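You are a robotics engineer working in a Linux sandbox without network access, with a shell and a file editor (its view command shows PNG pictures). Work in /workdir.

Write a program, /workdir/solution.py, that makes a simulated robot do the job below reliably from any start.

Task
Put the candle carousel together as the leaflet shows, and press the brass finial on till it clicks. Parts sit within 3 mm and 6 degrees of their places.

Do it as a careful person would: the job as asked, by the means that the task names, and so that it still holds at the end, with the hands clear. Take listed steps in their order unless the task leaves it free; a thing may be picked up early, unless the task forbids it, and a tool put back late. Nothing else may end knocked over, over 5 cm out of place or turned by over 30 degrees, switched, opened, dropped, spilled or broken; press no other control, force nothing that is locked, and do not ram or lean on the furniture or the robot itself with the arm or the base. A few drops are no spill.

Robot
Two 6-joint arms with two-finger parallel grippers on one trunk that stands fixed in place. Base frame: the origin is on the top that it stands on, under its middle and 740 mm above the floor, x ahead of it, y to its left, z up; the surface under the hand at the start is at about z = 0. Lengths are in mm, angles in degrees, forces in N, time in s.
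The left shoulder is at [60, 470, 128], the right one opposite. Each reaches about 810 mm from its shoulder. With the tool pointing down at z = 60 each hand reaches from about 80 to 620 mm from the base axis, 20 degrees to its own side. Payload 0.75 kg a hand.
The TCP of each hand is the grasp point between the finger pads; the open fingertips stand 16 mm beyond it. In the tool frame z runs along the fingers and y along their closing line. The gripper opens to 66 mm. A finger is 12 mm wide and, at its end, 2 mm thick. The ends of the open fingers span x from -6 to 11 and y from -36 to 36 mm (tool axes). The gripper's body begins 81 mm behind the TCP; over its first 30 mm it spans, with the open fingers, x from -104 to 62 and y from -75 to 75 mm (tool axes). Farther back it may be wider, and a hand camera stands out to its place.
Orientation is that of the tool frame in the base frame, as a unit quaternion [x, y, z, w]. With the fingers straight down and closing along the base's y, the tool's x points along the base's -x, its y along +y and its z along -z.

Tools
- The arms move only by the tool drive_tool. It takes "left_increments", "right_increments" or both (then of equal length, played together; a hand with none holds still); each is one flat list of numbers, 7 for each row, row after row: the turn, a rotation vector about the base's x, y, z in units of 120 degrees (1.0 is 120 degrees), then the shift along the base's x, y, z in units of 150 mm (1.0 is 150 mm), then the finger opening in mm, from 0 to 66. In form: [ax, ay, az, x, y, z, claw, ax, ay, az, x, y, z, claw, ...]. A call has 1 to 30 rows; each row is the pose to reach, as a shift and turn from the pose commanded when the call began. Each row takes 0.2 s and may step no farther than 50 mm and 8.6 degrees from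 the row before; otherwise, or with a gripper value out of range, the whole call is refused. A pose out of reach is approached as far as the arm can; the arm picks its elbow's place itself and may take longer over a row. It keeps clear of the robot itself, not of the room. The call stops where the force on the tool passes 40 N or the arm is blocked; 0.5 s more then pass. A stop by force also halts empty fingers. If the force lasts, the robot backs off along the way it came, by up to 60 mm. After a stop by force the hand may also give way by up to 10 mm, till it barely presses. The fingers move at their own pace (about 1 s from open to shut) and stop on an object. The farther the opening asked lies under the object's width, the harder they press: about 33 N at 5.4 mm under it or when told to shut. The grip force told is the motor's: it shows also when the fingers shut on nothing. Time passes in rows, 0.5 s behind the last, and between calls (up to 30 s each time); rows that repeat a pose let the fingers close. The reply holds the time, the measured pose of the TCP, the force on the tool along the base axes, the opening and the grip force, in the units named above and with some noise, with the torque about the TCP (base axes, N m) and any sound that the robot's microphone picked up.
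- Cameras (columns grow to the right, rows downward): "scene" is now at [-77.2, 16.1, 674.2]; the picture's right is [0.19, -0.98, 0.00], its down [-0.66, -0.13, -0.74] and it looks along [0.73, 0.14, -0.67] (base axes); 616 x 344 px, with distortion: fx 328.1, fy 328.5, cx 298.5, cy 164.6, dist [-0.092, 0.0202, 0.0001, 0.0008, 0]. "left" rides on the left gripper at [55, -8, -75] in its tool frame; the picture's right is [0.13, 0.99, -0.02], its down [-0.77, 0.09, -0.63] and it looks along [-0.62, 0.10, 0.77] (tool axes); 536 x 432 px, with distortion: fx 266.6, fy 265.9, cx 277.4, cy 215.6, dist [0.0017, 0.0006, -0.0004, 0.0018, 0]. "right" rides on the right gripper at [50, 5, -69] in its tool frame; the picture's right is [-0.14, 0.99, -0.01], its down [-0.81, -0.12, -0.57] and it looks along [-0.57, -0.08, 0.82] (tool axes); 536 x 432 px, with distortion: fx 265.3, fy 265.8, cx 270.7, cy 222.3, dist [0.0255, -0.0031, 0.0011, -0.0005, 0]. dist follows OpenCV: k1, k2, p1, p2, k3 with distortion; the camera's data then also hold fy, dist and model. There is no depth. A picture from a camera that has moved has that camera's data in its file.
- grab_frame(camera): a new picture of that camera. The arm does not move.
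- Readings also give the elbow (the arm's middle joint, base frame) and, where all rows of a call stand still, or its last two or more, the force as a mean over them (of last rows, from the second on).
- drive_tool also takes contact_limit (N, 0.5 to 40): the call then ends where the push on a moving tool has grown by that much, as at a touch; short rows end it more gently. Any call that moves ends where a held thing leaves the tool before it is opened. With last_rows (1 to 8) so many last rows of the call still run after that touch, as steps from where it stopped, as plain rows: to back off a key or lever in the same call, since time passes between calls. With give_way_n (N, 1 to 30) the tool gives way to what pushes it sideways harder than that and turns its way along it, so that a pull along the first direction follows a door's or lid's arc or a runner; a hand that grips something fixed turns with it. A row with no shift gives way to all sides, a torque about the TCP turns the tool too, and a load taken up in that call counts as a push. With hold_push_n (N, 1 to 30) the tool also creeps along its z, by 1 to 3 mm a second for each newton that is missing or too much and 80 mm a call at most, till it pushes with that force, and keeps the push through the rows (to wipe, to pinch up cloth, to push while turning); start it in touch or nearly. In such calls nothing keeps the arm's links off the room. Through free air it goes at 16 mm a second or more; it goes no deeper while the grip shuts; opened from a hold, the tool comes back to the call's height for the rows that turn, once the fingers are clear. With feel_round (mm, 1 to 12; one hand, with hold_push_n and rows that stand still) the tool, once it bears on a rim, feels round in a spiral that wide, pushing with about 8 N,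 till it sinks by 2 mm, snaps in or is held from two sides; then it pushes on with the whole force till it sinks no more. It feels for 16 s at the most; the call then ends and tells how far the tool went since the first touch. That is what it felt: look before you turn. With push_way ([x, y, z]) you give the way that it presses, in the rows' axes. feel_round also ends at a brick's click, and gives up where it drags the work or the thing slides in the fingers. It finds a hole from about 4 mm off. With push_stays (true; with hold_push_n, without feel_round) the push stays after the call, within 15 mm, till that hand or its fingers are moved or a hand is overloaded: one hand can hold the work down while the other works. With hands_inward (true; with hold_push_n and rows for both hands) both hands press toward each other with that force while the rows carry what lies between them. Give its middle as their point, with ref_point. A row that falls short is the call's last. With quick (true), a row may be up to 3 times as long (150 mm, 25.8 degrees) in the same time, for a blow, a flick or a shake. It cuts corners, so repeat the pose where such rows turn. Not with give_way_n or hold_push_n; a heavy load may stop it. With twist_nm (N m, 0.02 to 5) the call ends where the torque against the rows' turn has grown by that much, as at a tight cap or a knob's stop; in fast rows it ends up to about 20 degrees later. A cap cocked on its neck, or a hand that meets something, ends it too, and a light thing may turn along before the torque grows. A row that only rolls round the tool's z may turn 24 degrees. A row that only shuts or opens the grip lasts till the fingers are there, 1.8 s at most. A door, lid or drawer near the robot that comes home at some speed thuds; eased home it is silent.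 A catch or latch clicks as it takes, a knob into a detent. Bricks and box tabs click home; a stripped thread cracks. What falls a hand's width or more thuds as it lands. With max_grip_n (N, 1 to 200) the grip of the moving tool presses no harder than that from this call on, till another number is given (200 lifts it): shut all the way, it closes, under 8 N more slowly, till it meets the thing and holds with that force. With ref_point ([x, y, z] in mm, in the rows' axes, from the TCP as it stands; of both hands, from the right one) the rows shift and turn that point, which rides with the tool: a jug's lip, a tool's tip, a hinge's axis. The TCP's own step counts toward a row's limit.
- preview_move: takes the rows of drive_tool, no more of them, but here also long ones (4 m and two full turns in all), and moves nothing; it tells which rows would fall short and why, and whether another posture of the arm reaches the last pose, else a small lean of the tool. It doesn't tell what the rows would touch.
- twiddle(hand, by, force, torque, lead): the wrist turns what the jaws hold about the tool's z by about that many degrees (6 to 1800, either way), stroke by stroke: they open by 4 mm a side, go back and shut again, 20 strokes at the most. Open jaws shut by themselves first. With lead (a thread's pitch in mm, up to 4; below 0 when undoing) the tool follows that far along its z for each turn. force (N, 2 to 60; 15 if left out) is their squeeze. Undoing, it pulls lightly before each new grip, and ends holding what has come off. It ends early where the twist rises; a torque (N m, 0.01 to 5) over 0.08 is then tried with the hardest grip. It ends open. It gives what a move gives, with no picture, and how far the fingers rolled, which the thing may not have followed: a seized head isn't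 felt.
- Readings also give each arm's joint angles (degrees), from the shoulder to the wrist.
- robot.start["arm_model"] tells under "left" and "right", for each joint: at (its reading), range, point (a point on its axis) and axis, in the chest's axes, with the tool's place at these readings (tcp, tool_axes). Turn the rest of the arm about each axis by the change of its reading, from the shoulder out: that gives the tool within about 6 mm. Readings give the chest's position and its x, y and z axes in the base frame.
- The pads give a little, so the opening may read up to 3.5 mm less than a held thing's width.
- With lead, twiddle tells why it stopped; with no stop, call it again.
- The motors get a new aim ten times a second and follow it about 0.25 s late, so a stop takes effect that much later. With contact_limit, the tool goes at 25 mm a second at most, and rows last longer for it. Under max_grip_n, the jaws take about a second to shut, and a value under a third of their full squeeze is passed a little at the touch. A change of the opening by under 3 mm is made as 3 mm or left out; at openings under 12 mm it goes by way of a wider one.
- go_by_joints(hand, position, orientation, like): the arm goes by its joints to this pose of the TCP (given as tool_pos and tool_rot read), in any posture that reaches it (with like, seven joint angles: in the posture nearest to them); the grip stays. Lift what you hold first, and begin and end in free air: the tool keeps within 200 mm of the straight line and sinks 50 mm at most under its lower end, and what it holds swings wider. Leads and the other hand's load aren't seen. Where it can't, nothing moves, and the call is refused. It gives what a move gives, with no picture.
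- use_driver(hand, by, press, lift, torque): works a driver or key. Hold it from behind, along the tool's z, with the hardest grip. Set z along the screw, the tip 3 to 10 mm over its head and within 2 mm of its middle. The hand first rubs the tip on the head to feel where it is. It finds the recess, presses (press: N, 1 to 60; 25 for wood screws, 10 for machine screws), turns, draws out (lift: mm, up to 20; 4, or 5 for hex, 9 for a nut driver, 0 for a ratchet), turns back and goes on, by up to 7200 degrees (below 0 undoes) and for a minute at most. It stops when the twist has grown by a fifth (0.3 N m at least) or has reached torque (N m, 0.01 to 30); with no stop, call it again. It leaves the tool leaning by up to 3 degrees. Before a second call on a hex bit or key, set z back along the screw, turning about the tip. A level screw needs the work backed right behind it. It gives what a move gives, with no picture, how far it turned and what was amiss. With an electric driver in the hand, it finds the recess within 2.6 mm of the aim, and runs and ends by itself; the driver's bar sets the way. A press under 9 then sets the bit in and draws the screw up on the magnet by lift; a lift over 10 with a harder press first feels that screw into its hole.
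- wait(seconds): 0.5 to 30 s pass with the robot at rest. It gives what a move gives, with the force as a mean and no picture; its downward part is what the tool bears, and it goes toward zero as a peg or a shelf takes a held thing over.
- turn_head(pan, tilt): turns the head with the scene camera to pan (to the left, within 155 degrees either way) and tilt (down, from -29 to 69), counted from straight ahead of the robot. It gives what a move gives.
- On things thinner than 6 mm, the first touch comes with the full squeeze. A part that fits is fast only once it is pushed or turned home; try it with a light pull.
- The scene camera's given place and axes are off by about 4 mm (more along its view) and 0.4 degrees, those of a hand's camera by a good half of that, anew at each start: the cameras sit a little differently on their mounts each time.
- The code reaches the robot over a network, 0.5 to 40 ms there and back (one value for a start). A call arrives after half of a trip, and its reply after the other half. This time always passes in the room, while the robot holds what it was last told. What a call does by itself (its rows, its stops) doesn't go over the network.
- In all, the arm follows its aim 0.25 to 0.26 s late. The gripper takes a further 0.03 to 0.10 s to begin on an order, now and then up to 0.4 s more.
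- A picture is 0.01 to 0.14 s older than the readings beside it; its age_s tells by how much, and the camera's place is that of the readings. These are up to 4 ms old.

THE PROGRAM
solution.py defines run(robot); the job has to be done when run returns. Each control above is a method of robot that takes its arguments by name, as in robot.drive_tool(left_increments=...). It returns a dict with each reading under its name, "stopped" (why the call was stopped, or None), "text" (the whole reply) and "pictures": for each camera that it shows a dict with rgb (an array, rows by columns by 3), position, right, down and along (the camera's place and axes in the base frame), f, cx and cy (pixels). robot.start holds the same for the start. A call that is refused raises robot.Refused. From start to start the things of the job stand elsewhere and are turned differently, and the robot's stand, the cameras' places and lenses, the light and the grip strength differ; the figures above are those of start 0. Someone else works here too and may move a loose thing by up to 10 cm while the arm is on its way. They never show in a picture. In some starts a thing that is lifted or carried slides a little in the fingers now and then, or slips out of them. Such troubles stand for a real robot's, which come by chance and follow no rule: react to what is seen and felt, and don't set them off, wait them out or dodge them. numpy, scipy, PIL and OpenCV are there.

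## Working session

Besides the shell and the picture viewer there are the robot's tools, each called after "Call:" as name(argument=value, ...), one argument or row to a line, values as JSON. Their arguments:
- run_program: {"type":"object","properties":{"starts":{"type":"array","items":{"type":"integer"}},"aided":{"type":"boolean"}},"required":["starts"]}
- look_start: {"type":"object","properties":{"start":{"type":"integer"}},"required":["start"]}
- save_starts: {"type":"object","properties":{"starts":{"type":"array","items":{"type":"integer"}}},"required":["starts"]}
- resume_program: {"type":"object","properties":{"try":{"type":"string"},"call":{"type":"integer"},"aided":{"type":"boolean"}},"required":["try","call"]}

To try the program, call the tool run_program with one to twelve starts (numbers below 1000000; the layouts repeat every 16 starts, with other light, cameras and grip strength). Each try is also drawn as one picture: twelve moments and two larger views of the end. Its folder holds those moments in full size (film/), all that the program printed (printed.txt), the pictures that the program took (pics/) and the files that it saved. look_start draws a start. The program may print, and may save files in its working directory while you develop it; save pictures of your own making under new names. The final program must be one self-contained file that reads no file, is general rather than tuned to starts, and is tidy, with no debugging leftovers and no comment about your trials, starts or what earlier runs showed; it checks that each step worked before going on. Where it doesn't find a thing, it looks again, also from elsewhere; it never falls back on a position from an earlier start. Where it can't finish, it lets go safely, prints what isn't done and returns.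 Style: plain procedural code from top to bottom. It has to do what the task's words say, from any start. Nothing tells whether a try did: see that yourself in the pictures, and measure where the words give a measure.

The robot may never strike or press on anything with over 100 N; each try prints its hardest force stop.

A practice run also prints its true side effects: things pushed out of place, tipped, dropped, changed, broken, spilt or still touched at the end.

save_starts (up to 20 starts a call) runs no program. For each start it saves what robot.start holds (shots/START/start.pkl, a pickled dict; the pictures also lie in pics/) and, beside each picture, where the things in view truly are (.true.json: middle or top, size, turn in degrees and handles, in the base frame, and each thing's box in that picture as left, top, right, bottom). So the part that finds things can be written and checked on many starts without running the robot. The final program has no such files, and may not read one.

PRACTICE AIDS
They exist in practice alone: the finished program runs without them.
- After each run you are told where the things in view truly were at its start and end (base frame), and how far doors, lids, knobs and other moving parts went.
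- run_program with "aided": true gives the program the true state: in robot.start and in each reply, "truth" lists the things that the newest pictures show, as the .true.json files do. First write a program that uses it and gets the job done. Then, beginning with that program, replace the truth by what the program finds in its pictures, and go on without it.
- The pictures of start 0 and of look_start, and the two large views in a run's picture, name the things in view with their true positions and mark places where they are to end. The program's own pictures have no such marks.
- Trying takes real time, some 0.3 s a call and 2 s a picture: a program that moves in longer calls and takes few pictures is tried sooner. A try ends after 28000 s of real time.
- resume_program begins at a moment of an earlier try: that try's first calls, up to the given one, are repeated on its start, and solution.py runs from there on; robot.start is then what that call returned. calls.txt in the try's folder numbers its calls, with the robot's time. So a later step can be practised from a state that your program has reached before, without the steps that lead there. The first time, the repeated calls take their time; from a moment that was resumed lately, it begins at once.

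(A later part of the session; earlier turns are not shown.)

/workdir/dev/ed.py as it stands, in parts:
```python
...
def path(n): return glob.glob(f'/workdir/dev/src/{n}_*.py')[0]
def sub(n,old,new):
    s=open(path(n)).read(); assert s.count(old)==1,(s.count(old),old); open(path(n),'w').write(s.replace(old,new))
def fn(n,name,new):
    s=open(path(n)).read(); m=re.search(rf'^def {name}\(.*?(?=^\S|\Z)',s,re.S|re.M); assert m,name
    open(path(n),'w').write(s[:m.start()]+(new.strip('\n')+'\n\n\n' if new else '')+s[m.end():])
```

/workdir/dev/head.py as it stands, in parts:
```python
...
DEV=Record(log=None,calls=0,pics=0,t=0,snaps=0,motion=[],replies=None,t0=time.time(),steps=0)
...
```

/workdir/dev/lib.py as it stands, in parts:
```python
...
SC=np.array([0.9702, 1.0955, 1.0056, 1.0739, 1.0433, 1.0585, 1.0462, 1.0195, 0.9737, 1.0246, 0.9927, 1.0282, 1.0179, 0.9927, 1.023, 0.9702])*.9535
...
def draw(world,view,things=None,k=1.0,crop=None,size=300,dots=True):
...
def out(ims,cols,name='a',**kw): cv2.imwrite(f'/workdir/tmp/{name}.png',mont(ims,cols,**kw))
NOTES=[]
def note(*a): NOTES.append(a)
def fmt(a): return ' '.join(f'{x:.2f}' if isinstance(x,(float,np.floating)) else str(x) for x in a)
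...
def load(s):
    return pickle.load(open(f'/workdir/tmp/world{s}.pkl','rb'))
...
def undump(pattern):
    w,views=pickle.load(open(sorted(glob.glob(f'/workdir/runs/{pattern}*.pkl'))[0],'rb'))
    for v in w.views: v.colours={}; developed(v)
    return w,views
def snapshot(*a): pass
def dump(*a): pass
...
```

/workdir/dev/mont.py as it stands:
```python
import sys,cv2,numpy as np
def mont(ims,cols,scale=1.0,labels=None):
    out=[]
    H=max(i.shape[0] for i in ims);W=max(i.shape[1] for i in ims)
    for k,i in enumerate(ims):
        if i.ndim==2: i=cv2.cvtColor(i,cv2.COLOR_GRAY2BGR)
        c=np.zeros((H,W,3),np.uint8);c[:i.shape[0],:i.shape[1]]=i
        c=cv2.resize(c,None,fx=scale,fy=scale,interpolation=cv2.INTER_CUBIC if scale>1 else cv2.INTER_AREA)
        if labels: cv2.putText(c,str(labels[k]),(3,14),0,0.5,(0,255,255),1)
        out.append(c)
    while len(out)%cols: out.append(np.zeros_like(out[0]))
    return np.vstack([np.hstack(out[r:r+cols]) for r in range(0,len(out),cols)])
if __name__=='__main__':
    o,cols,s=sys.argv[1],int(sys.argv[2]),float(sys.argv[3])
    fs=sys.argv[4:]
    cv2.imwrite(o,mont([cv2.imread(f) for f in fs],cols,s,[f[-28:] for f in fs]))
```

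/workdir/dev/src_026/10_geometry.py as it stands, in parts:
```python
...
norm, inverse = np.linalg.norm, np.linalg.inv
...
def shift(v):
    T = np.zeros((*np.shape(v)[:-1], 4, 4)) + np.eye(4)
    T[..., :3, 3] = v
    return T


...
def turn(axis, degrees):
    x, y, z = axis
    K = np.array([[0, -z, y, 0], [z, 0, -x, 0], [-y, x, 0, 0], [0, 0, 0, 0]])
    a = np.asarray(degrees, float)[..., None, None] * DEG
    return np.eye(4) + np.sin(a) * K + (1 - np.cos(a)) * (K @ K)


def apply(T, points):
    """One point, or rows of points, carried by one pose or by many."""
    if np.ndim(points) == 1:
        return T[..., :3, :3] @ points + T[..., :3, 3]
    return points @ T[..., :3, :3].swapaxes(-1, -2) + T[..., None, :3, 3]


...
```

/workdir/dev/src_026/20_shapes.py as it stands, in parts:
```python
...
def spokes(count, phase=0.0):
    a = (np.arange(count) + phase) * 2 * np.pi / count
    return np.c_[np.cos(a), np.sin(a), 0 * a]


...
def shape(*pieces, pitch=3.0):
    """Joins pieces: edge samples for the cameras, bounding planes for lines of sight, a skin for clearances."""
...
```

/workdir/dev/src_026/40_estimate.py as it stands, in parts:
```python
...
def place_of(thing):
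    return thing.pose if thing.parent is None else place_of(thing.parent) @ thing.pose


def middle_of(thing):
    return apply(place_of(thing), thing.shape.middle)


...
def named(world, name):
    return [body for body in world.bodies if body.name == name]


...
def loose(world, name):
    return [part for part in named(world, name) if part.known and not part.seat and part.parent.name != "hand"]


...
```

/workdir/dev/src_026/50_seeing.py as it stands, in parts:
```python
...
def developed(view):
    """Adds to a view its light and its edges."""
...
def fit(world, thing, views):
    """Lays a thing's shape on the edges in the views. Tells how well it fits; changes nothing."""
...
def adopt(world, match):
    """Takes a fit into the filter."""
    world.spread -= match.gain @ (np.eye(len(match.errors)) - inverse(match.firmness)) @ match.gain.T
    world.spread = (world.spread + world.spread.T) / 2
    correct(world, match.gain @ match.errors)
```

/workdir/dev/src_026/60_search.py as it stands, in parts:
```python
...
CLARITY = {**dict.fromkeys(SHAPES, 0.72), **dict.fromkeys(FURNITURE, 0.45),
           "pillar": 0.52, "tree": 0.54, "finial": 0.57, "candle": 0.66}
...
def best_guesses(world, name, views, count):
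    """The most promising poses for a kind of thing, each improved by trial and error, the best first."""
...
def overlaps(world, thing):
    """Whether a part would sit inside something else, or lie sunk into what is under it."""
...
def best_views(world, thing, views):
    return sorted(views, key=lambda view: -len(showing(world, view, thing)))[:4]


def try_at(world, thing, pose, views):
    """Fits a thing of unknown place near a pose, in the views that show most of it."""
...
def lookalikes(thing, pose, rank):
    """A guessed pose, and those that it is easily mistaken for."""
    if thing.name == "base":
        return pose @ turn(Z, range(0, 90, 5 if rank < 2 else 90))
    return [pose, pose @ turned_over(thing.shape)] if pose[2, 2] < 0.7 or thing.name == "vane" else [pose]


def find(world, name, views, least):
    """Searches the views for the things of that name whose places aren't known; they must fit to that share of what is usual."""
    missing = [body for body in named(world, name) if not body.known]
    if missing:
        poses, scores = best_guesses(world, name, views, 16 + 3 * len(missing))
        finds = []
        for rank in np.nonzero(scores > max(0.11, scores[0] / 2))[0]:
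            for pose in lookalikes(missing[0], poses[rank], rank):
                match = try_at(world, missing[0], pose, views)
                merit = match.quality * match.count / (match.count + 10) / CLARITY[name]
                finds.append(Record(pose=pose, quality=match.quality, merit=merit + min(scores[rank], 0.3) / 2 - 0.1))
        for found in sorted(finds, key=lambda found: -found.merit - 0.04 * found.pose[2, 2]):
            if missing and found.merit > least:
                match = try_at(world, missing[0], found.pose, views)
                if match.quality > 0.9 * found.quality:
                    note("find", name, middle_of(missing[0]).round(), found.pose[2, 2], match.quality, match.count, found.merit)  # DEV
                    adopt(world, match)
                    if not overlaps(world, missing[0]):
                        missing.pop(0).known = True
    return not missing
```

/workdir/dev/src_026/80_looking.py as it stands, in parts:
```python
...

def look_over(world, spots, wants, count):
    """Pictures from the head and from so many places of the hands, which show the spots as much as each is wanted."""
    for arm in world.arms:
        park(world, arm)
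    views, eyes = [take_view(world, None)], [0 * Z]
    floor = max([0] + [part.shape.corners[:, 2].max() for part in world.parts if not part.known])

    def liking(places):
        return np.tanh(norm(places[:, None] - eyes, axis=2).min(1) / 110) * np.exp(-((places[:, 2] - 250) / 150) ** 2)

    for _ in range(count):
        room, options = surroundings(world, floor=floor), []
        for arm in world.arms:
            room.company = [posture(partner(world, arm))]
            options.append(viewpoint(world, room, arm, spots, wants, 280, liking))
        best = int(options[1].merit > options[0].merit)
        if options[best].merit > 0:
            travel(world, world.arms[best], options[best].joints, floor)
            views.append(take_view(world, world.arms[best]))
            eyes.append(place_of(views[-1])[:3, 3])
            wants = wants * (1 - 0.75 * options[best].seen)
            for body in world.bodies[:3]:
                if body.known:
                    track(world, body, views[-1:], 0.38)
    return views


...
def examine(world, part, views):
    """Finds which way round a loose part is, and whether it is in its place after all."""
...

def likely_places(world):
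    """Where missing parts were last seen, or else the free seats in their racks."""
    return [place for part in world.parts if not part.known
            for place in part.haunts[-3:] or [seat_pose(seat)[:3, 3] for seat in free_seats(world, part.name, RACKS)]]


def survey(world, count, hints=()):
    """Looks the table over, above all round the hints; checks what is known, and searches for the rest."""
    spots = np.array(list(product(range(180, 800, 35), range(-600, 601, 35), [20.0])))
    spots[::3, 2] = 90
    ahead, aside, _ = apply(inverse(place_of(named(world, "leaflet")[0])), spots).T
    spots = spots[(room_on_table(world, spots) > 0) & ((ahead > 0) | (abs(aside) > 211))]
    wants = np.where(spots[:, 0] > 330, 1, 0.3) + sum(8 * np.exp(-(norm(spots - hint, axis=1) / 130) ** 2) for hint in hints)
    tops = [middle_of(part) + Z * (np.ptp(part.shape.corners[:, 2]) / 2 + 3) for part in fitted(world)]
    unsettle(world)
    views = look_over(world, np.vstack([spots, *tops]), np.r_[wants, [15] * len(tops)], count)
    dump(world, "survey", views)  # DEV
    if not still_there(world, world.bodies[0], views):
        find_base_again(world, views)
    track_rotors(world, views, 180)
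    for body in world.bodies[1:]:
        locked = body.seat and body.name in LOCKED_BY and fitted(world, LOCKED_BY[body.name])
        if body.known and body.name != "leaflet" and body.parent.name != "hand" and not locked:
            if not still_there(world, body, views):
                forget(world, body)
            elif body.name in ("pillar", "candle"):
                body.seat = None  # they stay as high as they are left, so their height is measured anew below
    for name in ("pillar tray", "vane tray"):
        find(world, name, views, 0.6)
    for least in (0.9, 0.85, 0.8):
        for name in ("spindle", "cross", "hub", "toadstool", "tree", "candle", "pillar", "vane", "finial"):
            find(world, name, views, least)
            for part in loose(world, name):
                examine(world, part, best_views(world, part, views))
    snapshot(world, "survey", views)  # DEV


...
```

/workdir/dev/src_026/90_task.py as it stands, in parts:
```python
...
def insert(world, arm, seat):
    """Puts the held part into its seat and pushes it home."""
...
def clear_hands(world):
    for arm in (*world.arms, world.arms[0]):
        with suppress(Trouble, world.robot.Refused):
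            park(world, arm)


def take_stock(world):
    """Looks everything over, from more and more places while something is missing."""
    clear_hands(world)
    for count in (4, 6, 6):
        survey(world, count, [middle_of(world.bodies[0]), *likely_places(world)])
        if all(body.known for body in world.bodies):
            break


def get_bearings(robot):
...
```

```bash
cd /workdir && cat > tmp/t28.py <<'E'
import sys; sys.path.insert(0,'/workdir/dev')
import lib
from lib import *
ims=[]
for run,at in (('026_start144',(545,452)),('026_start156',(600,500)),('024_start135',(631,480))):
    f=sorted(glob.glob(f'runs/{run}/world_*survey.pkl'))[0]
    w,views=undump(f[5:-4]); p=named(w,'finial')[0]; z=place_of(w.table)[2,3]
    lo=lib.look_over; lib.look_over=lambda *a:views; survey(w,10); lib.look_over=lo
    print(run,p.known,[fmt(a) for a in NOTES if a[:2]==('find','finial')]); p.known=False; NOTES.clear()
    poses,sc=best_guesses(w,'finial',views,19); d=norm(apply(poses,p.shape.middle)[:,:2]-at,axis=1)
    R=[]
    for i in np.nonzero(d<15)[0]:
        for pose in lookalikes(p,poses[i],i):
            m=try_at(w,p,pose,views); R.append((m.quality,m.count,sc[i],pose))
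    print(' guess', [(round(r[0],2),r[1],round(r[2],2)) for r in R])
    mid=apply(poses[d.argmin()],p.shape.middle); R2=[]
    for yaw in range(0,360,15):
        pose=shift([*mid[:2],z+10.2])@turn(Z,yaw)@turn(Y,87)@shift(-p.shape.middle)
        m=try_at(w,p,pose,views); R2.append((m.quality,m.count,yaw,pose))
    print(' yaw',[(round(r[0],2),r[2]) for r in R2])
    best=max(R+R2,key=lambda r:r[0]); m=try_at(w,p,best[3],views); vs=best_views(w,p,views); adopt(w,m)
    print(middle_of(p),place_of(p)[:3,2],[ (round(fit(w,p,[v]).quality,2),fit(w,p,[v]).count) for v in vs])
    for v in vs:
        ims.append(draw(w,v,[p],crop=(middle_of(p),32),size=200,dots=False)); ims.append(draw(w,v,[p],crop=(middle_of(p),32),size=200))
out(ims,8)
E
python3 tmp/t28.py
```

```text
026_start144 False []
 guess [(np.float64(0.41), 150, np.float64(0.23)), (np.float64(0.37), 146, np.float64(0.23)), (np.float64(0.43), 152, np.float64(0.22)), (np.float64(0.38), 145, np.float64(0.22)), (np.float64(0.43), 153, np.float64(0.22)), (np.float64(0.35), 148, np.float64(0.22)), (np.float64(0.32), 154, np.float64(0.21)), (np.float64(0.44), 147, np.float64(0.21)), (np.float64(0.3), 155, np.float64(0.21)), (np.float64(0.41), 149, np.float64(0.21)), (np.float64(0.28), 157, np.float64(0.21)), (np.float64(0.43), 148, np.float64(0.21)), (np.float64(0.4), 144, np.float64(0.2)), (np.float64(0.33), 163, np.float64(0.2)), (np.float64(0.34), 144, np.float64(0.17)), (np.float64(0.41), 154, np.float64(0.17)), (np.float64(0.33), 144, np.float64(0.17)), (np.float64(0.38), 163, np.float64(0.17)), (np.float64(0.35), 114, np.float64(0.17)), (np.float64(0.33), 145, np.float64(0.16)), (np.float64(0.42), 154, np.float64(0.16)), (np.float64(0.27), 123, np.float64(0.16)), (np.float64(0.32), 129, np.float64(0.14)), (np.float64(0.26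), 171, np.float64(0.14)), (np.float64(0.25), 126, np.float64(0.13)), (np.float64(0.28), 128, np.float64(0.12)), (np.float64(0.19), 126, np.float64(0.11)), (np.float64(0.38), 126, np.float64(0.09))]
 yaw [(np.float64(0.29), 0), (np.float64(0.24), 15), (np.float64(0.43), 30), (np.float64(0.42), 45), (np.float64(0.43), 60), (np.float64(0.42), 75), (np.float64(0.25), 90), (np.float64(0.29), 105), (np.float64(0.25), 120), (np.float64(0.2), 135), (np.float64(0.22), 150), (np.float64(0.27), 165), (np.float64(0.25), 180), (np.float64(0.29), 195), (np.float64(0.34), 210), (np.float64(0.3), 225), (np.float64(0.31), 240), (np.float64(0.24), 255), (np.float64(0.24), 270), (np.float64(0.22), 285), (np.float64(0.23), 300), (np.float64(0.24), 315), (np.float64(0.27), 330), (np.float64(0.28), 345)]
[544.43 454.21   7.53] [0.61 0.79 0.1 ] [(np.float64(0.48), 49), (np.float64(0.45), 39), (np.float64(0.35), 36), (np.float64(0.37), 25)]
026_start156 False []
 guess [(np.float64(0.37), 158, np.float64(0.25)), (np.float64(0.23), 190, np.float64(0.25)), (0.0, 0, np.float64(0.23)), (np.float64(0.23), 193, np.float64(0.23)), (np.float64(0.25), 165, np.float64(0.22)), (np.float64(0.31), 157, np.float64(0.22)), (np.float64(0.23), 166, np.float64(0.22)), (np.float64(0.39), 159, np.float64(0.22)), (np.float64(0.34), 135, np.float64(0.21)), (np.float64(0.26), 152, np.float64(0.21)), (np.float64(0.35), 186, np.float64(0.21)), (np.float64(0.3), 152, np.float64(0.21)), (np.float64(0.32), 185, np.float64(0.21)), (np.float64(0.27), 166, np.float64(0.21)), (np.float64(0.34), 161, np.float64(0.21)), (np.float64(0.3), 153, np.float64(0.21)), (np.float64(0.36), 187, np.float64(0.21)), (np.float64(0.28), 132, np.float64(0.19)), (np.float64(0.29), 134, np.float64(0.19)), (np.float64(0.28), 121, np.float64(0.18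)), (np.float64(0.3), 133, np.float64(0.17)), (np.float64(0.26), 135, np.float64(0.16)), (np.float64(0.19), 128, np.float64(0.12)), (np.float64(0.18), 131, np.float64(0.11)), (np.float64(0.18), 135, np.float64(0.1))]
 yaw [(np.float64(0.24), 0), (np.float64(0.26), 15), (np.float64(0.27), 30), (np.float64(0.36), 45), (np.float64(0.37), 60), (np.float64(0.37), 75), (np.float64(0.22), 90), (np.float64(0.27), 105), (np.float64(0.27), 120), (np.float64(0.23), 135), (np.float64(0.28), 150), (np.float64(0.28), 165), (np.float64(0.22), 180), (np.float64(0.29), 195), (np.float64(0.26), 210), (np.float64(0.26), 225), (np.float64(0.27), 240), (np.float64(0.25), 255), (np.float64(0.24), 270), (np.float64(0.26), 285), (np.float64(0.22), 300), (np.float64(0.25), 315), (np.float64(0.22), 330), (np.float64(0.23), 345)]
[600.22 500.32   3.74] [ 0.57  0.82 -0.04] [(np.float64(0.39), 55), (np.float64(0.48), 45), (np.float64(0.35), 40), (np.float64(0.29), 23)]
024_start135 False []
 guess [(np.float64(0.38), 138, np.float64(0.16)), (np.float64(0.24), 189, np.float64(0.16)), (np.float64(0.36), 124, np.float64(0.16)), (np.float64(0.45), 140, np.float64(0.16)), (np.float64(0.25), 192, np.float64(0.16)), (np.float64(0.43), 141, np.float64(0.15)), (np.float64(0.24), 190, np.float64(0.15)), (np.float64(0.25), 171, np.float64(0.15)), (np.float64(0.44), 147, np.float64(0.15)), (np.float64(0.46), 138, np.float64(0.14)), (np.float64(0.27), 175, np.float64(0.14)), (np.float64(0.3), 145, np.float64(0.14)), (np.float64(0.19), 178, np.float64(0.14)), (np.float64(0.38), 163, np.float64(0.14)), (np.float64(0.22), 166, np.float64(0.14)), (np.float64(0.26), 142, np.float64(0.14)), (np.float64(0.16), 178, np.float64(0.14)), (np.float64(0.29), 120, np.float64(0.13)), (np.float64(0.28), 173, np.float64(0.12)),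 (np.float64(0.42), 146, np.float64(0.12))]
 yaw [(np.float64(0.28), 0), (np.float64(0.24), 15), (np.float64(0.22), 30), (np.float64(0.31), 45), (np.float64(0.23), 60), (np.float64(0.23), 75), (np.float64(0.25), 90), (np.float64(0.28), 105), (np.float64(0.24), 120), (np.float64(0.3), 135), (np.float64(0.26), 150), (np.float64(0.36), 165), (np.float64(0.31), 180), (np.float64(0.37), 195), (np.float64(0.47), 210), (np.float64(0.43), 225), (np.float64(0.49), 240), (np.float64(0.26), 255), (np.float64(0.28), 270), (np.float64(0.26), 285), (np.float64(0.31), 300), (np.float64(0.26), 315), (np.float64(0.27), 330), (np.float64(0.29), 345)]
[630.01 478.37   5.33] [-0.69 -0.72  0.04] [(np.float64(0.45), 40), (np.float64(0.39), 41), (np.float64(0.42), 30), (np.float64(0.47), 25)]
```

View /workdir/tmp/a.png

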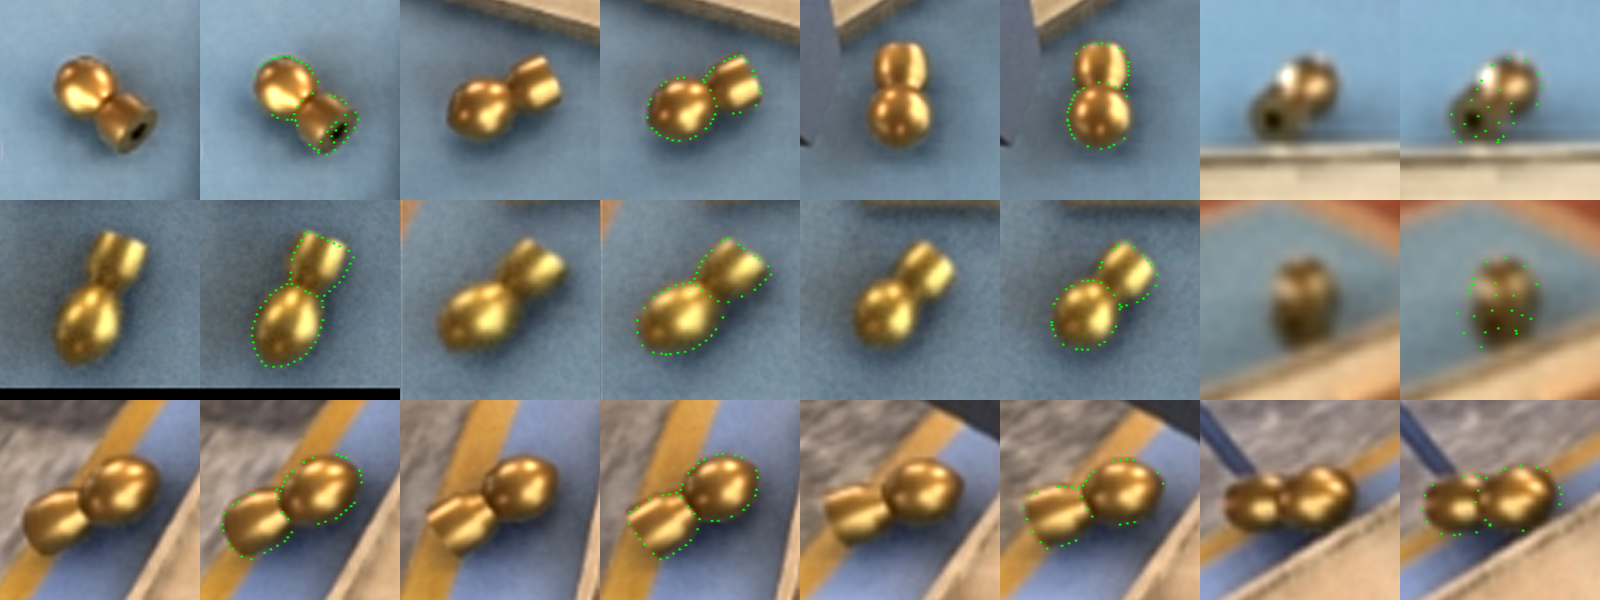

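```bash
cd /workdir && cat > tmp/t29.py <<'E'
import sys; sys.path.insert(0,'/workdir/dev')
from lib import *
for s in list(range(33))+[48,144,156,135]:
    o={}
    for f in glob.glob(f'/workdir/shots/{s}/pics/*.true.json'):
        for t in json.load(open(f))['things']: o[t['name']]=t
    fin=[t for n,t in o.items() if 'finial' in n]
    if fin: print(s, fin[0].get('size'), o['carousel base'].get('size'), np.array(fin[0]['size'])/o['carousel base']['size'][0]*210)
for r in ('026_start144','026_start156','024_start135'):
    w,v=undump(r+'/world_005'); print(r,w.size,SC[int(r[-3:])%16])
E
python3 tmp/t29.py; grep -i -m3 finial runs/026_start156/printed.txt; ls runs/026_start156 | head -12
```

```text
026_start144 0.9287977647306842 0.9250857
026_start156 0.970582930950072 0.97056765
024_start135 0.9725409189655068 0.9720932500000001
Looking again, as the finial was not found.
Looking again, as the finial was not found.
Looking again, as the finial was not found.
calls.txt
film
film.png
log.txt
motion.pkl
pics
printed.txt
replies.pkl
snaps.pkl
solution.py
world_0054_survey.pkl
world_0066_survey.pkl
```

```bash
cd /workdir && python3 - <<'E'
import json,glob
names=set()
for f in glob.glob('shots/*/pics/*.true.json'):
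    for t in json.load(open(f))['things']: names.add(t['name'])
print(names)
E
```

```text
{'turned pillar', 'carousel vane', 'vane hub', 'top cross', 'toadstool', 'carousel base', 'little fir tree', 'little candle', 'spindle turntable'}
```

```bash
cd /workdir && cat > tmp/t30.py <<'E'
# finial: fit quality against an own scale, first survey of each run
import sys; sys.path.insert(0,'/workdir/dev')
import lib
from lib import *
from multiprocessing import Pool
def job(d):
    s=int(d[-3:]); f=sorted(glob.glob(d+'/world_*survey.pkl'))[0]; w,views=undump(f[5:-4]); p=named(w,'finial')[0]
    lo=lib.look_over; lib.look_over=lambda *a:views; survey(w,10); lib.look_over=lo
    if not p.known: find(w,'finial',views,0.55)
    for v in w.views: v.colours={}; v.light=None; v.grain=None
    pickle.dump((w,views),open(f'tmp/fin/{s}.pkl','wb'))
    return s,p.known,middle_of(p).round()
os.makedirs('tmp/fin',exist_ok=True)
for r in Pool(2).imap(job,sorted(glob.glob('runs/02[346]_start*'))): print(r,flush=True)
E
timeout 570 python3 tmp/t30.py
```

```text
(120, True, array([630., 303.,   9.]))
(121, True, array([393., 549.,   3.]))
(122, True, array([658., 320.,  15.]))
(123, True, array([654., 437.,  10.]))
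(124, True, array([600., 504.,   2.]))
(125, True, array([598., 348.,  21.]))
(126, True, array([473., 376.,  11.]))
(127, True, array([577., 388.,  13.]))
(128, True, array([540., 453.,   9.]))
(129, True, array([586., 394.,  10.]))
(130, True, array([593., 391.,   0.]))
(131, True, array([653., 253.,  10.]))
(132, True, array([611., 358.,   5.]))
(133, True, array([390., 360.,   6.]))
(134, True, array([339., 428.,   3.]))
(135, True, array([630., 478.,   6.]))
(144, True, array([544., 454.,   8.]))
(145, True, array([588., 394.,  11.]))
(146, True, array([591., 393.,   1.]))
```

```bash
cd /workdir && sed -i "s#sorted(glob.glob('runs/02\[346\]_start\*'))#[d for d in sorted(glob.glob('runs/02[346]_start*')) if not os.path.exists(f'tmp/fin/{d[-3:]}.pkl')]#" tmp/t30.py && timeout 400 python3 tmp/t30.py; cat > tmp/t31.py <<'E'
import sys; sys.path.insert(0,'/workdir/dev')
import lib
from lib import *
from multiprocessing import Pool
def scaled(s,k):
    s=copy.copy(s)
    for field in ("point","offsets","centres","radii","corners","skin","middle","radius"): setattr(s,field,getattr(s,field)*k)
    return s
def getw(s):
    w,views=pickle.load(open(f'tmp/fin/{s}.pkl','rb'))
    for v in w.views: v.colours={}; developed(v)
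    return w,views
def job(s):
    w,views=getw(s); p=named(w,'finial')[0]; p.known=False; form=p.shape; T=place_of(p)@shift(form.middle); q=[]
    for k in np.arange(.85,1.1,.03):
        p.shape=scaled(form,k); q.append(max(try_at(w,p,T@shift(-p.shape.middle),views).quality for _ in range(2)))
    return s%16,s,np.array(q),round(.85+.03*np.argmax(q),2),round(w.size,3)
if __name__=='__main__':
    for r in sorted(Pool(2).map(job,[int(f[-7:-4]) for f in glob.glob('tmp/fin/*.pkl')])): print(*r)
E
python3 tmp/t31.py
```

```text
(147, True, array([654., 252.,  10.]))
(152, True, array([628., 306.,  10.]))
(153, True, array([389., 549.,   5.]))
(154, True, array([654., 321.,  15.]))
(156, True, array([600., 500.,   4.]))
0 128 [0.39 0.42 0.42 0.43 0.5  0.49 0.42 0.27 0.25] 0.97 0.928
0 144 [0.37 0.37 0.38 0.37 0.43 0.42 0.34 0.31 0.29] 0.97 0.931
1 129 [0.4  0.36 0.39 0.48 0.61 0.6  0.51 0.37 0.29] 0.97 1.05
1 145 [0.41 0.42 0.41 0.52 0.59 0.6  0.57 0.45 0.32] 1.0 1.047
2 130 [0.44 0.4  0.46 0.5  0.61 0.59 0.52 0.44 0.43] 0.97 0.961
2 146 [0.36 0.39 0.43 0.54 0.65 0.64 0.57 0.51 0.43] 0.97 0.961
3 131 [0.35 0.36 0.41 0.49 0.49 0.52 0.49 0.48 0.37] 1.0 1.028
3 147 [0.42 0.42 0.39 0.46 0.48 0.45 0.4  0.35 0.35] 0.97 1.027
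4 132 [0.42 0.39 0.38 0.49 0.57 0.6  0.55 0.51 0.5 ] 1.0 1.0
5 133 [0.38 0.41 0.47 0.56 0.68 0.71 0.63 0.54 0.44] 1.0 1.013
6 134 [0.43 0.46 0.47 0.51 0.55 0.57 0.56 0.49 0.46] 1.0 1.0
7 135 [0.35 0.36 0.39 0.4  0.44 0.47 0.41 0.34 0.3 ] 1.0 0.976
8 120 [0.35 0.39 0.4  0.52 0.59 0.63 0.59 0.45 0.41] 1.0 0.934
8 152 [0.36 0.37 0.38 0.45 0.5  0.54 0.51 0.49 0.41] 1.0 0.934
9 121 [0.34 0.33 0.41 0.43 0.63 0.67 0.56 0.45 0.4 ] 1.0 0.984
9 153 [0.25 0.35 0.34 0.4  0.48 0.46 0.33 0.3  0.32] 0.97 0.98
10 122 [0.32 0.34 0.42 0.42 0.55 0.57 0.55 0.47 0.46] 1.0 0.948
10 154 [0.32 0.39 0.4  0.48 0.58 0.59 0.6  0.42 0.4 ] 1.03 0.948
11 123 [0.37 0.42 0.43 0.45 0.6  0.58 0.55 0.49 0.41] 0.97 0.987
12 124 [0.35 0.37 0.43 0.45 0.51 0.56 0.48 0.43 0.38] 1.0 0.978
12 156 [0.39 0.37 0.37 0.36 0.39 0.38 0.3  0.25 0.24] 0.85 0.973
13 125 [0.45 0.47 0.51 0.66 0.71 0.69 0.69 0.68 0.53] 0.97 0.949
14 126 [0.4  0.45 0.53 0.47 0.52 0.51 0.47 0.42 0.38] 0.91 0.98
15 127 [0.4  0.42 0.48 0.53 0.71 0.72 0.74 0.61 0.47] 1.03 0.927
```

```bash
cd /workdir; cat dev/mk.sh; grep -n "haunts\|KEPT_VIEWS" dev/src/*.py; cat dev/src/40_estimate.py | sed -n 1,200p; ls dev
```

```text
#!/bin/bash
# mk.sh [extra python]: dev build ;  mk.sh final: stripped build
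cd /workdir
if [ "$1" = final ]; then cat dev/src/*.py | grep -v '# DEV$' > solution.py; else cat dev/src/*.py dev/head.py > solution.py; echo "$1" >> solution.py; fi
python3 -c "import ast;ast.parse(open('solution.py').read())"; wc -l solution.py
dev/src/40_estimate.py:5:SLOTS, KEPT_VIEWS = 52, 16
dev/src/40_estimate.py:12:                   seat=None, setbacks=0, misses=0, haunts=[])
dev/src/40_estimate.py:139:    body.haunts.append(middle_of(body) * [1, 1, 0])
dev/src/50_seeing.py:16:    view = world.views.pop(0) if len(world.views) == KEPT_VIEWS else new_thing(world, "view")
dev/src/80_looking.py:183:            for place in part.haunts[-3:] or [seat_pose(seat)[:3, 3] for seat in free_seats(world, part.name, RACKS)]]
# ---------------------------------------------------------------- where everything is
# One Kalman filter holds the kit's size and six errors for each thing: the parts, the table, the arms' joints,
# the cameras and the places from which the last pictures were taken. A thing's pose is given in its parent's frame.

SLOTS, KEPT_VIEWS = 52, 16
HEAD = np.array([-77.0, 0, 674])


def new_thing(world, name, parent=None, pose=np.eye(4), mm=0.0, degrees=0.0):
    first = 1 + 6 * len(world.things)
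    thing = Record(name=name, slot=slice(first, first + 6), shape=world.shapes.get(name), known=False,
                   seat=None, setbacks=0, misses=0, haunts=[])
    world.things.append(thing)
    put(world, thing, parent, pose, mm, degrees)
    return thing


def errors(mm, degrees):
    return np.r_[np.ones(3) * mm, np.ones(3) * degrees * DEG]


def put(world, thing, parent, pose, mm=0.0, degrees=0.0):
    """Forgets what was known of a thing's pose and starts anew."""
    thing.parent, thing.pose = parent, pose
    world.spread[thing.slot] = world.spread[:, thing.slot] = 0
    world.spread[thing.slot, thing.slot] = np.diag(errors(mm, degrees) ** 2)


def place_of(thing):
    return thing.pose if thing.parent is None else place_of(thing.parent) @ thing.pose


def middle_of(thing):
    return apply(place_of(thing), thing.shape.middle)


def posture(arm):
    return arm.reading + arm.offsets


def leverage(world, thing):
    """How each error in the filter moves a thing in the room."""
    J = np.zeros((6, len(world.spread)))
    while thing is not None:
        if thing.name in SHOULDERS:
            J[:, thing.slot] = levers(thing, posture(thing), 0 * Z)
        else:
            J[:, thing.slot] = adjoint(place_of(thing))
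        thing = thing.parent
    return J


def attach(world, thing, parent):
    """Lets a thing ride with another parent from where it is."""
    T = place_of(thing)
    F = adjoint(inverse(T)) @ (leverage(world, thing) - leverage(world, parent))
    world.spread[thing.slot] = F @ world.spread
    world.spread[:, thing.slot] = world.spread @ F.T
    thing.parent, thing.pose = parent, T if parent is None else inverse(place_of(parent)) @ T


def loosen(world, thing, mm, degrees, frame=None):
    """Allows that a thing has shifted and turned, in the given frame or else about its middle along the room's axes."""
    A = adjoint(inverse(place_of(thing)) @ (shift(middle_of(thing)) if frame is None else frame))
    world.spread[thing.slot, thing.slot] += A * errors(mm, degrees) ** 2 @ A.T


def correct(world, change):
    """Takes the estimated errors out of the size and the poses."""
    world.size *= 1 + change[0]
    for name, form in world.shapes.items():
        if name not in FIXED_SIZE:
            for field in ("point", "offsets", "centres", "radii", "corners", "skin", "middle", "radius"):
                setattr(form, field, getattr(form, field) * (1 + change[0]))
    for thing, step in zip(world.things, twist(change[1:].reshape(-1, 6))):
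        if thing.name in SHOULDERS:
            thing.offsets = thing.offsets + change[thing.slot] / DEG
            thing.pose = frames(thing, posture(thing))[-1]
        else:
            thing.pose = thing.pose @ step


def tool_reading(reply, name):
    return twist([*reply[name + "_tool_pos"], *Rotation.from_quat(reply[name + "_tool_rot"]).as_rotvec()])


def camera_reading(picture):
    axes = np.array([picture["right"], picture["down"], picture["along"]]).T
    return twist([*picture["position"], *Rotation.from_matrix(axes).as_rotvec()])


def take_readings(world, reply):
    """Listens, and follows the arms. A hand's small error of its own fades and comes anew as the arm travels."""
    world.reply = reply  # DEV
    world.clicked |= bool(re.search("heard.*(snap|click)", reply["text"]))
    for arm in world.arms:
        joints = np.delete(reply[arm.name + "_joint angles"], 2) * arm.signs
        finer = solve(arm, tool_reading(reply, arm.name), 1 if joints[4] > 0 else -1)
        if abs(finer - joints).max() < 1:
            joints = finer
        kept, slot = np.exp(-norm(joints - arm.reading) / 60), arm.hand.slot
        arm.reading, arm.gap, arm.lift = joints, reply[arm.name + "_finger_gap"], reply[arm.name + "_contact_force"][2]
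        arm.pose = frames(arm, posture(arm))[-1]
        arm.hand.pose = twist(untwist(arm.hand.pose) * kept)
        world.spread[slot] *= kept
        world.spread[:, slot] *= kept
        world.spread[slot, slot] += np.diag(errors(0.3, 0.1) ** 2) * (1 - kept ** 2)


def new_world(robot, seed):
    world = Record(robot=robot, shapes={name: make() for name, make in SHAPES.items()}, size=1.0, things=[], arms=[],
                   spread=np.zeros((1 + 6 * SLOTS,) * 2), views=[], table_edges=[], clicked=False,
                   random=np.random.default_rng(seed))
    world.spread[0, 0] = 0.045 ** 2
    world.table = new_thing(world, "table", mm=(0, 0, 8), degrees=(0.05, 0.05, 0))
    world.head = new_thing(world, "head", None, shift(HEAD), 4, 0.4)
    reply = robot.wait(seconds=0.5)
    for name, signs in (("left", (-1, 1, 1, -1, 1, -1)), ("right", (1,) * 6)):
        foot = new_thing(world, "foot", mm=(5, 3, 2.5), degrees=(0.3, 0.3, 0))
        arm = new_thing(world, name, foot, mm=np.array([0.8, 0.35, 0.35]) * DEG, degrees=2.3)
        arm.signs, arm.reading, arm.offsets, arm.load = np.array(signs), np.zeros(6), np.zeros(6), None
        arm.lags, arm.claw = np.zeros((2, 6)), 66.0
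        arm.hand = new_thing(world, "hand", arm)
        arm.lens = Record(picture=robot.grab_frame(camera=name)["pictures"][name])
        mount = inverse(tool_reading(reply, name)) @ camera_reading(arm.lens.picture)
        arm.camera = new_thing(world, "camera", arm.hand, mount, 2.5, 0.3)
        arm.fingers = new_thing(world, "fingers", arm.hand)
        world.arms.append(arm)
    world.parts = [new_thing(world, name, world.table) for name, count in STEPS for _ in range(count)]
    world.bodies = [new_thing(world, name, world.table) for name in FURNITURE] + world.parts
    take_readings(world, reply)
    for arm in world.arms:
        arm.aim = arm.reading
    return world


def forget(world, body):
    """Marks a thing as lost; its last known place is kept as a hint for the search."""
    body.haunts.append(middle_of(body) * [1, 1, 0])
    attach(world, body, world.table)
    body.known, body.seat = False, None


def named(world, name):
    return [body for body in world.bodies if body.name == name]


def fitted(world, *names):
    """The parts of these names, or of any, that are in their places."""
    return [part for part in world.parts if part.seat and (part.name in names or not names)]


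def loose(world, name):
    return [part for part in named(world, name) if part.known and not part.seat and part.parent.name != "hand"]


def seat_pose(seat):
    return place_of(seat.carrier) @ seat.pose


def seats(world, name, table):
    """The places for a kind of part, from HOMES or RACKS, at the kit's size."""
    if name not in table:
        return []
    carrier, poses, depth = table[name]
    return [Record(carrier=body, pose=shift(pose[:3, 3] * (world.size - 1)) @ pose, depth=depth * world.size)
            for body in named(world, carrier) if body.known for pose in poses]


anchor.py
armmodel.py
ba.py
base0.py
base1.py
cal.py
cal2.py
caldata.py
drops.py
ed.py
exp.py
head.py
k0.py
kin.py
lg.py
lib.py
m_base.py
m_base2.py
m_finger.py
m_parts.py
m_trays.py
m_trays2.py
mk.sh
mkcal.py
mont.py
mv.py
old
plot.py
pv.py
q.py
replay.py
rl.py
sn.py
snaps.py
src
src_017
src_023
src_024
src_025
src_026
st.py
util.py
vw.py
```

```bash
cd /workdir && cat dev/head.py dev/ed.py; grep -n "find\|TROUBLE" runs/026_start144/log.txt | head -40 | cut -c1-120
```

```text
# ---- dev aids
import pickle,time,sys
np.set_printoptions(precision=2,suppress=True,linewidth=250)
DEV=Record(log=None,calls=0,pics=0,t=0,snaps=0,motion=[],replies=None,t0=time.time(),steps=0)
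def note(*a):
    if DEV.log is None: DEV.log=open('log.txt','w')
    if a[0]=='motion': DEV.motion.append(a[1:]); return
    print(f'#{DEV.calls}',*[f'{x:.2f}' if isinstance(x,(float,np.floating)) else x for x in a],file=DEV.log,flush=True)
def watched(robot):
    DEV.replies=open('replies.pkl','wb')
    def wrap_(name):
        def call(**kw):
            DEV.calls+=1
            try: r=getattr(robot,name)(**kw)
            except robot.Refused as e: pickle.dump((name,kw,str(e)),DEV.replies); raise
            DEV.t=r.get('t',DEV.t)
            ex=[l for l in r.get('text','').split('\n') if l and not l.startswith(('left_','right_','chest','head','t:')) and 'allow a turn' not in l]
            if ex and name!='grab_frame': note('  text',ex)
            slim=dict(r); slim['pictures']={k:{a:b for a,b in p.items() if a!='rgb'} for k,p in r.get('pictures',{}).items()}; name=='grab_frame' or slim.pop('truth',None)
            pickle.dump((name,kw,slim),DEV.replies); DEV.replies.flush(); return r
        return call
    return Record(start=robot.start,Refused=robot.Refused,**{n:wrap_(n) for n in('drive_tool','go_by_joints','grab_frame','wait','turn_head')})
def snapshot(world,tag,views,part=None):
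    ims=[]
    for view in views:
        im=np.ascontiguousarray(view.picture['rgb'][...,::-1]); H,W=im.shape[:2]; mid=np.array([W/2,H/2]); k=.75; size=(400,320)
        if part is not None:
            Q=apply(inverse(place_of(view)),(middle_of(part)+place_of(part)[:3,3])/2); mid=project(view,Q); k=min(4,320/(2*(part.shape.radius*.8+20)*view.picture['f']/max(Q[2],30))); size=(320,320)
        if view.arm is not None: k=-k
        A=np.array([[k,0,size[0]/2-k*mid[0]],[0,k,size[1]/2-k*mid[1]]]); im=cv2.warpAffine(im,A,size,flags=cv2.INTER_CUBIC)
        for t in [b for b in world.bodies if b.known and b.name!='leaflet' and (part is None or norm(middle_of(b)-middle_of(part))<b.shape.radius+part.shape.radius+10)]:
            for p in project(view,apply(inverse(place_of(view))@place_of(t),t.shape.point[showing(world,view,t,200)])):
                cv2.circle(im,tuple(((A@np.r_[p,1])*16).round().astype(int).tolist()),8,(0,255,0) if t is part or part is None and t.name not in FURNITURE else (255,120,0),-1,cv2.LINE_AA,4)
        cv2.putText(im,f'{DEV.calls} {tag}',(3,14),0,.5,(0,255,255),1); ims.append(im)
    if len(ims)>4: ims+=[ims[0]*0]*(-len(ims)%4); im=np.vstack([np.hstack(ims[i:i+4]) for i in range(0,len(ims),4)])
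    else: im=np.hstack(ims)
    with open('snaps.pkl','ab') as f: pickle.dump((DEV.calls,tag,part and part.name,cv2.imencode('.jpg',im,[1,88])[1].tobytes()),f)
def dump(world,tag,views=()):
    r,world.robot=world.robot,None; keep=[(v.light,v.grain,v.colours) for v in world.views]; asp={n:f.aspects for n,f in world.shapes.items()}
    for v in world.views: v.light=v.grain=v.colours=None
    pickle.dump((world,list(views)),open(f'world_{DEV.calls:04d}_{tag}.pkl','wb')); world.robot=r
    for v,k in zip(world.views,keep): v.light,v.grain,v.colours=k
def checkpoint(world):
    DEV.steps+=1
    note('=== step',DEV.steps,'t',DEV.t,'real',round(time.time()-DEV.t0),'cpu',round(time.process_time()),'size',world.size*100,'seated',sum(bool(p.seat) for p in world.parts),'unknown',[b.name for b in world.bodies if not b.known])
    pickle.dump(DEV.motion,open('motion.pkl','wb'))
    if DEV.steps>LIMIT: raise Trouble('limit')
LIMIT=999
# tiny editing helpers: sub(file, old, new) ; fn(file, name, newtext) replaces a top-level function
import glob,re
def path(n): return glob.glob(f'/workdir/dev/src/{n}_*.py')[0]
def sub(n,old,new):
    s=open(path(n)).read(); assert s.count(old)==1,(s.count(old),old); open(path(n),'w').write(s.replace(old,new))
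def fn(n,name,new):
    s=open(path(n)).read(); m=re.search(rf'^def {name}\(.*?(?=^\S|\Z)',s,re.S|re.M); assert m,name
    open(path(n),'w').write(s[:m.start()]+(new.strip('\n')+'\n\n\n' if new else '')+s[m.end():])
3:#7 find base [431.  23.  11.] 1.00 0.59 282 1.28
4:#7 find leaflet [209.  21.  87.] 1.00 0.91 391 2.01
56:#55 find pillar tray [ 479. -258.    6.] 1.00 0.47 1423 1.15
57:#55 find vane tray [520. 286.   7.] 1.00 0.50 1350 1.14
58:#55 find spindle [ 558. -317.   29.] 1.00 0.76 663 1.10
60:#55 find cross [ 549. -197.   21.] 1.00 0.84 984 1.17
61:#55 find hub [643. 464.   6.] 0.99 0.74 427 1.14
63:#55 find toadstool [421. 491.  29.] 1.00 0.87 174 1.17
64:#55 find tree [467. 463.  24.] 1.00 0.59 232 1.07
65:#55 find candle [ 443. -344.   35.] 0.99 0.76 127 1.11
66:#55 find candle [ 435. -235.   38.] 1.00 0.70 138 1.04
67:#55 find candle [ 439. -290.   36.] 1.00 0.70 136 0.98
68:#55 find candle [ 431. -180.   36.] 0.99 0.63 118 0.97
69:#55 find pillar [ 382. -350.   66.] 1.00 0.60 421 1.18
70:#55 find pillar [ 373. -239.   66.] 1.00 0.62 366 1.15
71:#55 find pillar [ 370. -188.   67.] 0.99 0.64 284 1.13
72:#55 find pillar [ 379. -295.   66.] 1.00 0.59 377 1.09
73:#55 find vane [451. 323.  27.] 1.00 0.85 510 1.21
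74:#55 find vane [583. 258.  25.] 0.99 0.80 478 1.15
75:#55 find vane [448. 265.  28.] 1.00 0.83 463 1.14
76:#55 find vane [636.  95.   5.] 0.82 0.78 411 1.10
77:#55 find vane [446. 208.  28.] 1.00 0.82 426 1.09
78:#55 find vane [583. 317.  28.] 1.00 0.81 405 1.05
2400:#1234 TROUBLE the finial was not found
2599:#1280 TROUBLE the finial was not found
2798:#1325 TROUBLE the finial was not found
2995:#1368 TROUBLE the finial was not found
3192:#1411 TROUBLE the finial was not found
3388:#1453 TROUBLE the finial was not found
3585:#1496 TROUBLE the finial was not found
3783:#1540 TROUBLE the finial was not found
3982:#1585 TROUBLE the finial was not found
```

```bash
cd /workdir && python3 - <<'E'
import sys; sys.path.insert(0,'dev')
from ed import *
fn(60,'find','''
def find(world, name, views, least):
    """Searches the views for the things of that name whose places aren't known; they must fit to that share of what is usual.

    If one stays missing, the places that came nearest are kept as hunches."""
    missing, form, finds = [body for body in named(world, name) if not body.known], world.shapes[name], []
    if missing:
        poses, scores = best_guesses(world, name, views, 16 + 3 * len(missing))
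        for rank in np.nonzero(scores > max(0.11, scores[0] / 2))[0]:
            for pose in lookalikes(missing[0], poses[rank], rank):
                match = try_at(world, missing[0], pose, views)
                merit = match.quality * match.count / (match.count + 10) / CLARITY[name]
                finds.append(Record(pose=pose, quality=match.quality, merit=merit + min(scores[rank], 0.3) / 2 - 0.1))
    hunches = []
    for found in sorted(finds, key=lambda found: -found.merit - 0.04 * found.pose[2, 2]):
        place = apply(found.pose, form.middle)
        if missing and found.merit > least:
            match = try_at(world, missing[0], found.pose, views)
            if match.quality > 0.9 * found.quality:
                note("find", name, middle_of(missing[0]).round(), found.pose[2, 2], match.quality, match.count, found.merit)  # DEV
                adopt(world, match)
                if not overlaps(world, missing[0]):
                    missing.pop(0).known = True
        if found.merit > least / 2 and all(norm(place - hunch) > 50 for hunch in hunches):
            hunches.append(place)
    world.hunches[name] = hunches[:2 * len(missing)]
    return not missing
''')
sub(40,'table_edges=[], clicked=False,','table_edges=[], hunches={}, clicked=False,')
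sub(80,'def look_over(world, spots, wants, count):','def look_over(world, spots, wants, count, distance):')
sub(80,'spots, wants, 280, liking))','spots, wants, distance, liking))')
sub(80,'[15] * len(tops)], count)','[15] * len(tops)], count, 280)')
sub(80,'''    for name in ("pillar tray", "vane tray"):
        find(world, name, views, 0.6)
    for least in (0.9, 0.85, 0.8):
        for name in ("spindle", "cross", "hub", "toadstool", "tree", "candle", "pillar", "vane", "finial"):
            find(world, name, views, least)
            for part in loose(world, name):
                examine(world, part, best_views(world, part, views))
    snapshot(world, "survey", views)  # DEV
''','''    find_the_rest(world, views)
    snapshot(world, "survey", views)  # DEV
    if hunches := sum(world.hunches.values(), []):
        note("hunches", world.hunches)  # DEV
        spots = np.vstack([hunch + spokes(8) * 25 + Z * 10 for hunch in hunches])
        find_the_rest(world, look_over(world, spots, np.ones(len(spots)), min(8, 2 * len(hunches)), 150))
        snapshot(world, "closer", world.views[-4:])  # DEV
''')
sub(80,'''def likely_places(world):''','''def find_the_rest(world, views):
    """Searches the views for all that is missing, the clearest finds first."""
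    for name in ("pillar tray", "vane tray"):
        find(world, name, views, 0.6)
    for least in (0.9, 0.85, 0.8):
        for name in ("spindle", "cross", "hub", "toadstool", "tree", "candle", "pillar", "vane", "finial"):
            find(world, name, views, least)
            for part in loose(world, name):
                examine(world, part, best_views(world, part, views))


def likely_places(world):''')
sub(80,'checks what is known, and searches for the rest."""','checks what is known, and searches for the rest, at last from near by."""')
fn(90,'take_stock','''
def take_stock(world):
    """Looks the carousel over, and while something is missing, its likely places and then the whole table."""
    clear_hands(world)
    for count, hinted in ((4, True), (6, True), (15, False)):
        survey(world, count, [middle_of(world.bodies[0]), *likely_places(world)] if hinted else [])
        if all(body.known for body in world.bodies):
            break
''')
E
grep -n "def free_seats" -A12 dev/src/*.py; grep -n "def park" -A25 dev/src/75_motion.py;  grep -n "def travel" -A45 dev/src/75_motion.py; grep -n "ROOMY *[,=]" dev/src/7*.py | head -3
```

```text
dev/src/85_plans.py:70:def free_seats(world, name, table):
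dev/src/85_plans.py-71-    """The seats in which, as far as is known, nothing stands."""
dev/src/85_plans.py-72-    taken = np.array([-1000 * Z] + [place_of(part)[:3, 3] for part in world.parts
dev/src/85_plans.py-73-                                    if (part.seat if table is HOMES else part.known and part.parent.name != "hand")])
dev/src/85_plans.py-74-    free = [seat for seat in seats(world, name, table) if norm(taken - seat_pose(seat)[:3, 3], axis=1).min() > 4]
dev/src/85_plans.py-75-    if name == "spindle":  # its two holes are to lie side by side before the arm that brings the figures
dev/src/85_plans.py-76-        for seat in free:
dev/src/85_plans.py-77-            seat.pose = seat.pose @ turn(Z, 90 + heading(apply(inverse(seat_pose(seat)), SHOULDERS["left"])))
dev/src/85_plans.py-78-    return free
dev/src/85_plans.py-79-
dev/src/85_plans.py-80-
dev/src/85_plans.py-81-def gate_over(room, arm, joints, seat, bulk):
dev/src/85_plans.py-82-    """The way from the open to just above a seat, if there is one."""
162:def park(world, arm):
163-    travel(world, arm, solve(arm, shift(SHOULDERS[arm.name] + [270, 0, 160]) @ pointing(0, 20)))
164-    open_hand(world, arm)
165-
166-
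145:def travel(world, arm, joints, floor=0):
146-    """Goes to a posture in the open, round whatever is in the way."""
147-    if abs(joints - posture(arm)).max() > 0.5:
148-        back_out(world, arm)
149-        room = surroundings(world, floor=floor)
150-        room.company = [posture(partner(world, arm))]
151-        for stop in route(room, arm, posture(arm), joints, bulk_of(arm)):
152-            swing(world, arm, stop)
153-
154-
155-def open_hand(world, arm, opening=66):
156-    """Sets the fingers of an empty hand, where they have room for it."""
157-    if not arm.load and arm.claw != opening:
158-        back_out(world, arm)
159-        set_claw(world, arm, opening)
160-
161-
162-def park(world, arm):
163-    travel(world, arm, solve(arm, shift(SHOULDERS[arm.name] + [270, 0, 160]) @ pointing(0, 20)))
164-    open_hand(world, arm)
165-
166-
dev/src/70_room.py:3:ROOMY = 32  # the clearance that quick moves need
dev/src/70_room.py:54:    """How far an arm is from everything, up to ROOMY, for any number of postures."""
```

```bash
cd /workdir && bash dev/mk.sh "
LIMIT=0
_f=find_the_rest
def find_the_rest(world,views):
    CLARITY.update(finial=.8 if len(views)>10 else .57, tree=.8 if len(views)>10 else .54)
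    _f(world,views)
"
```

```text
2316 solution.py
```

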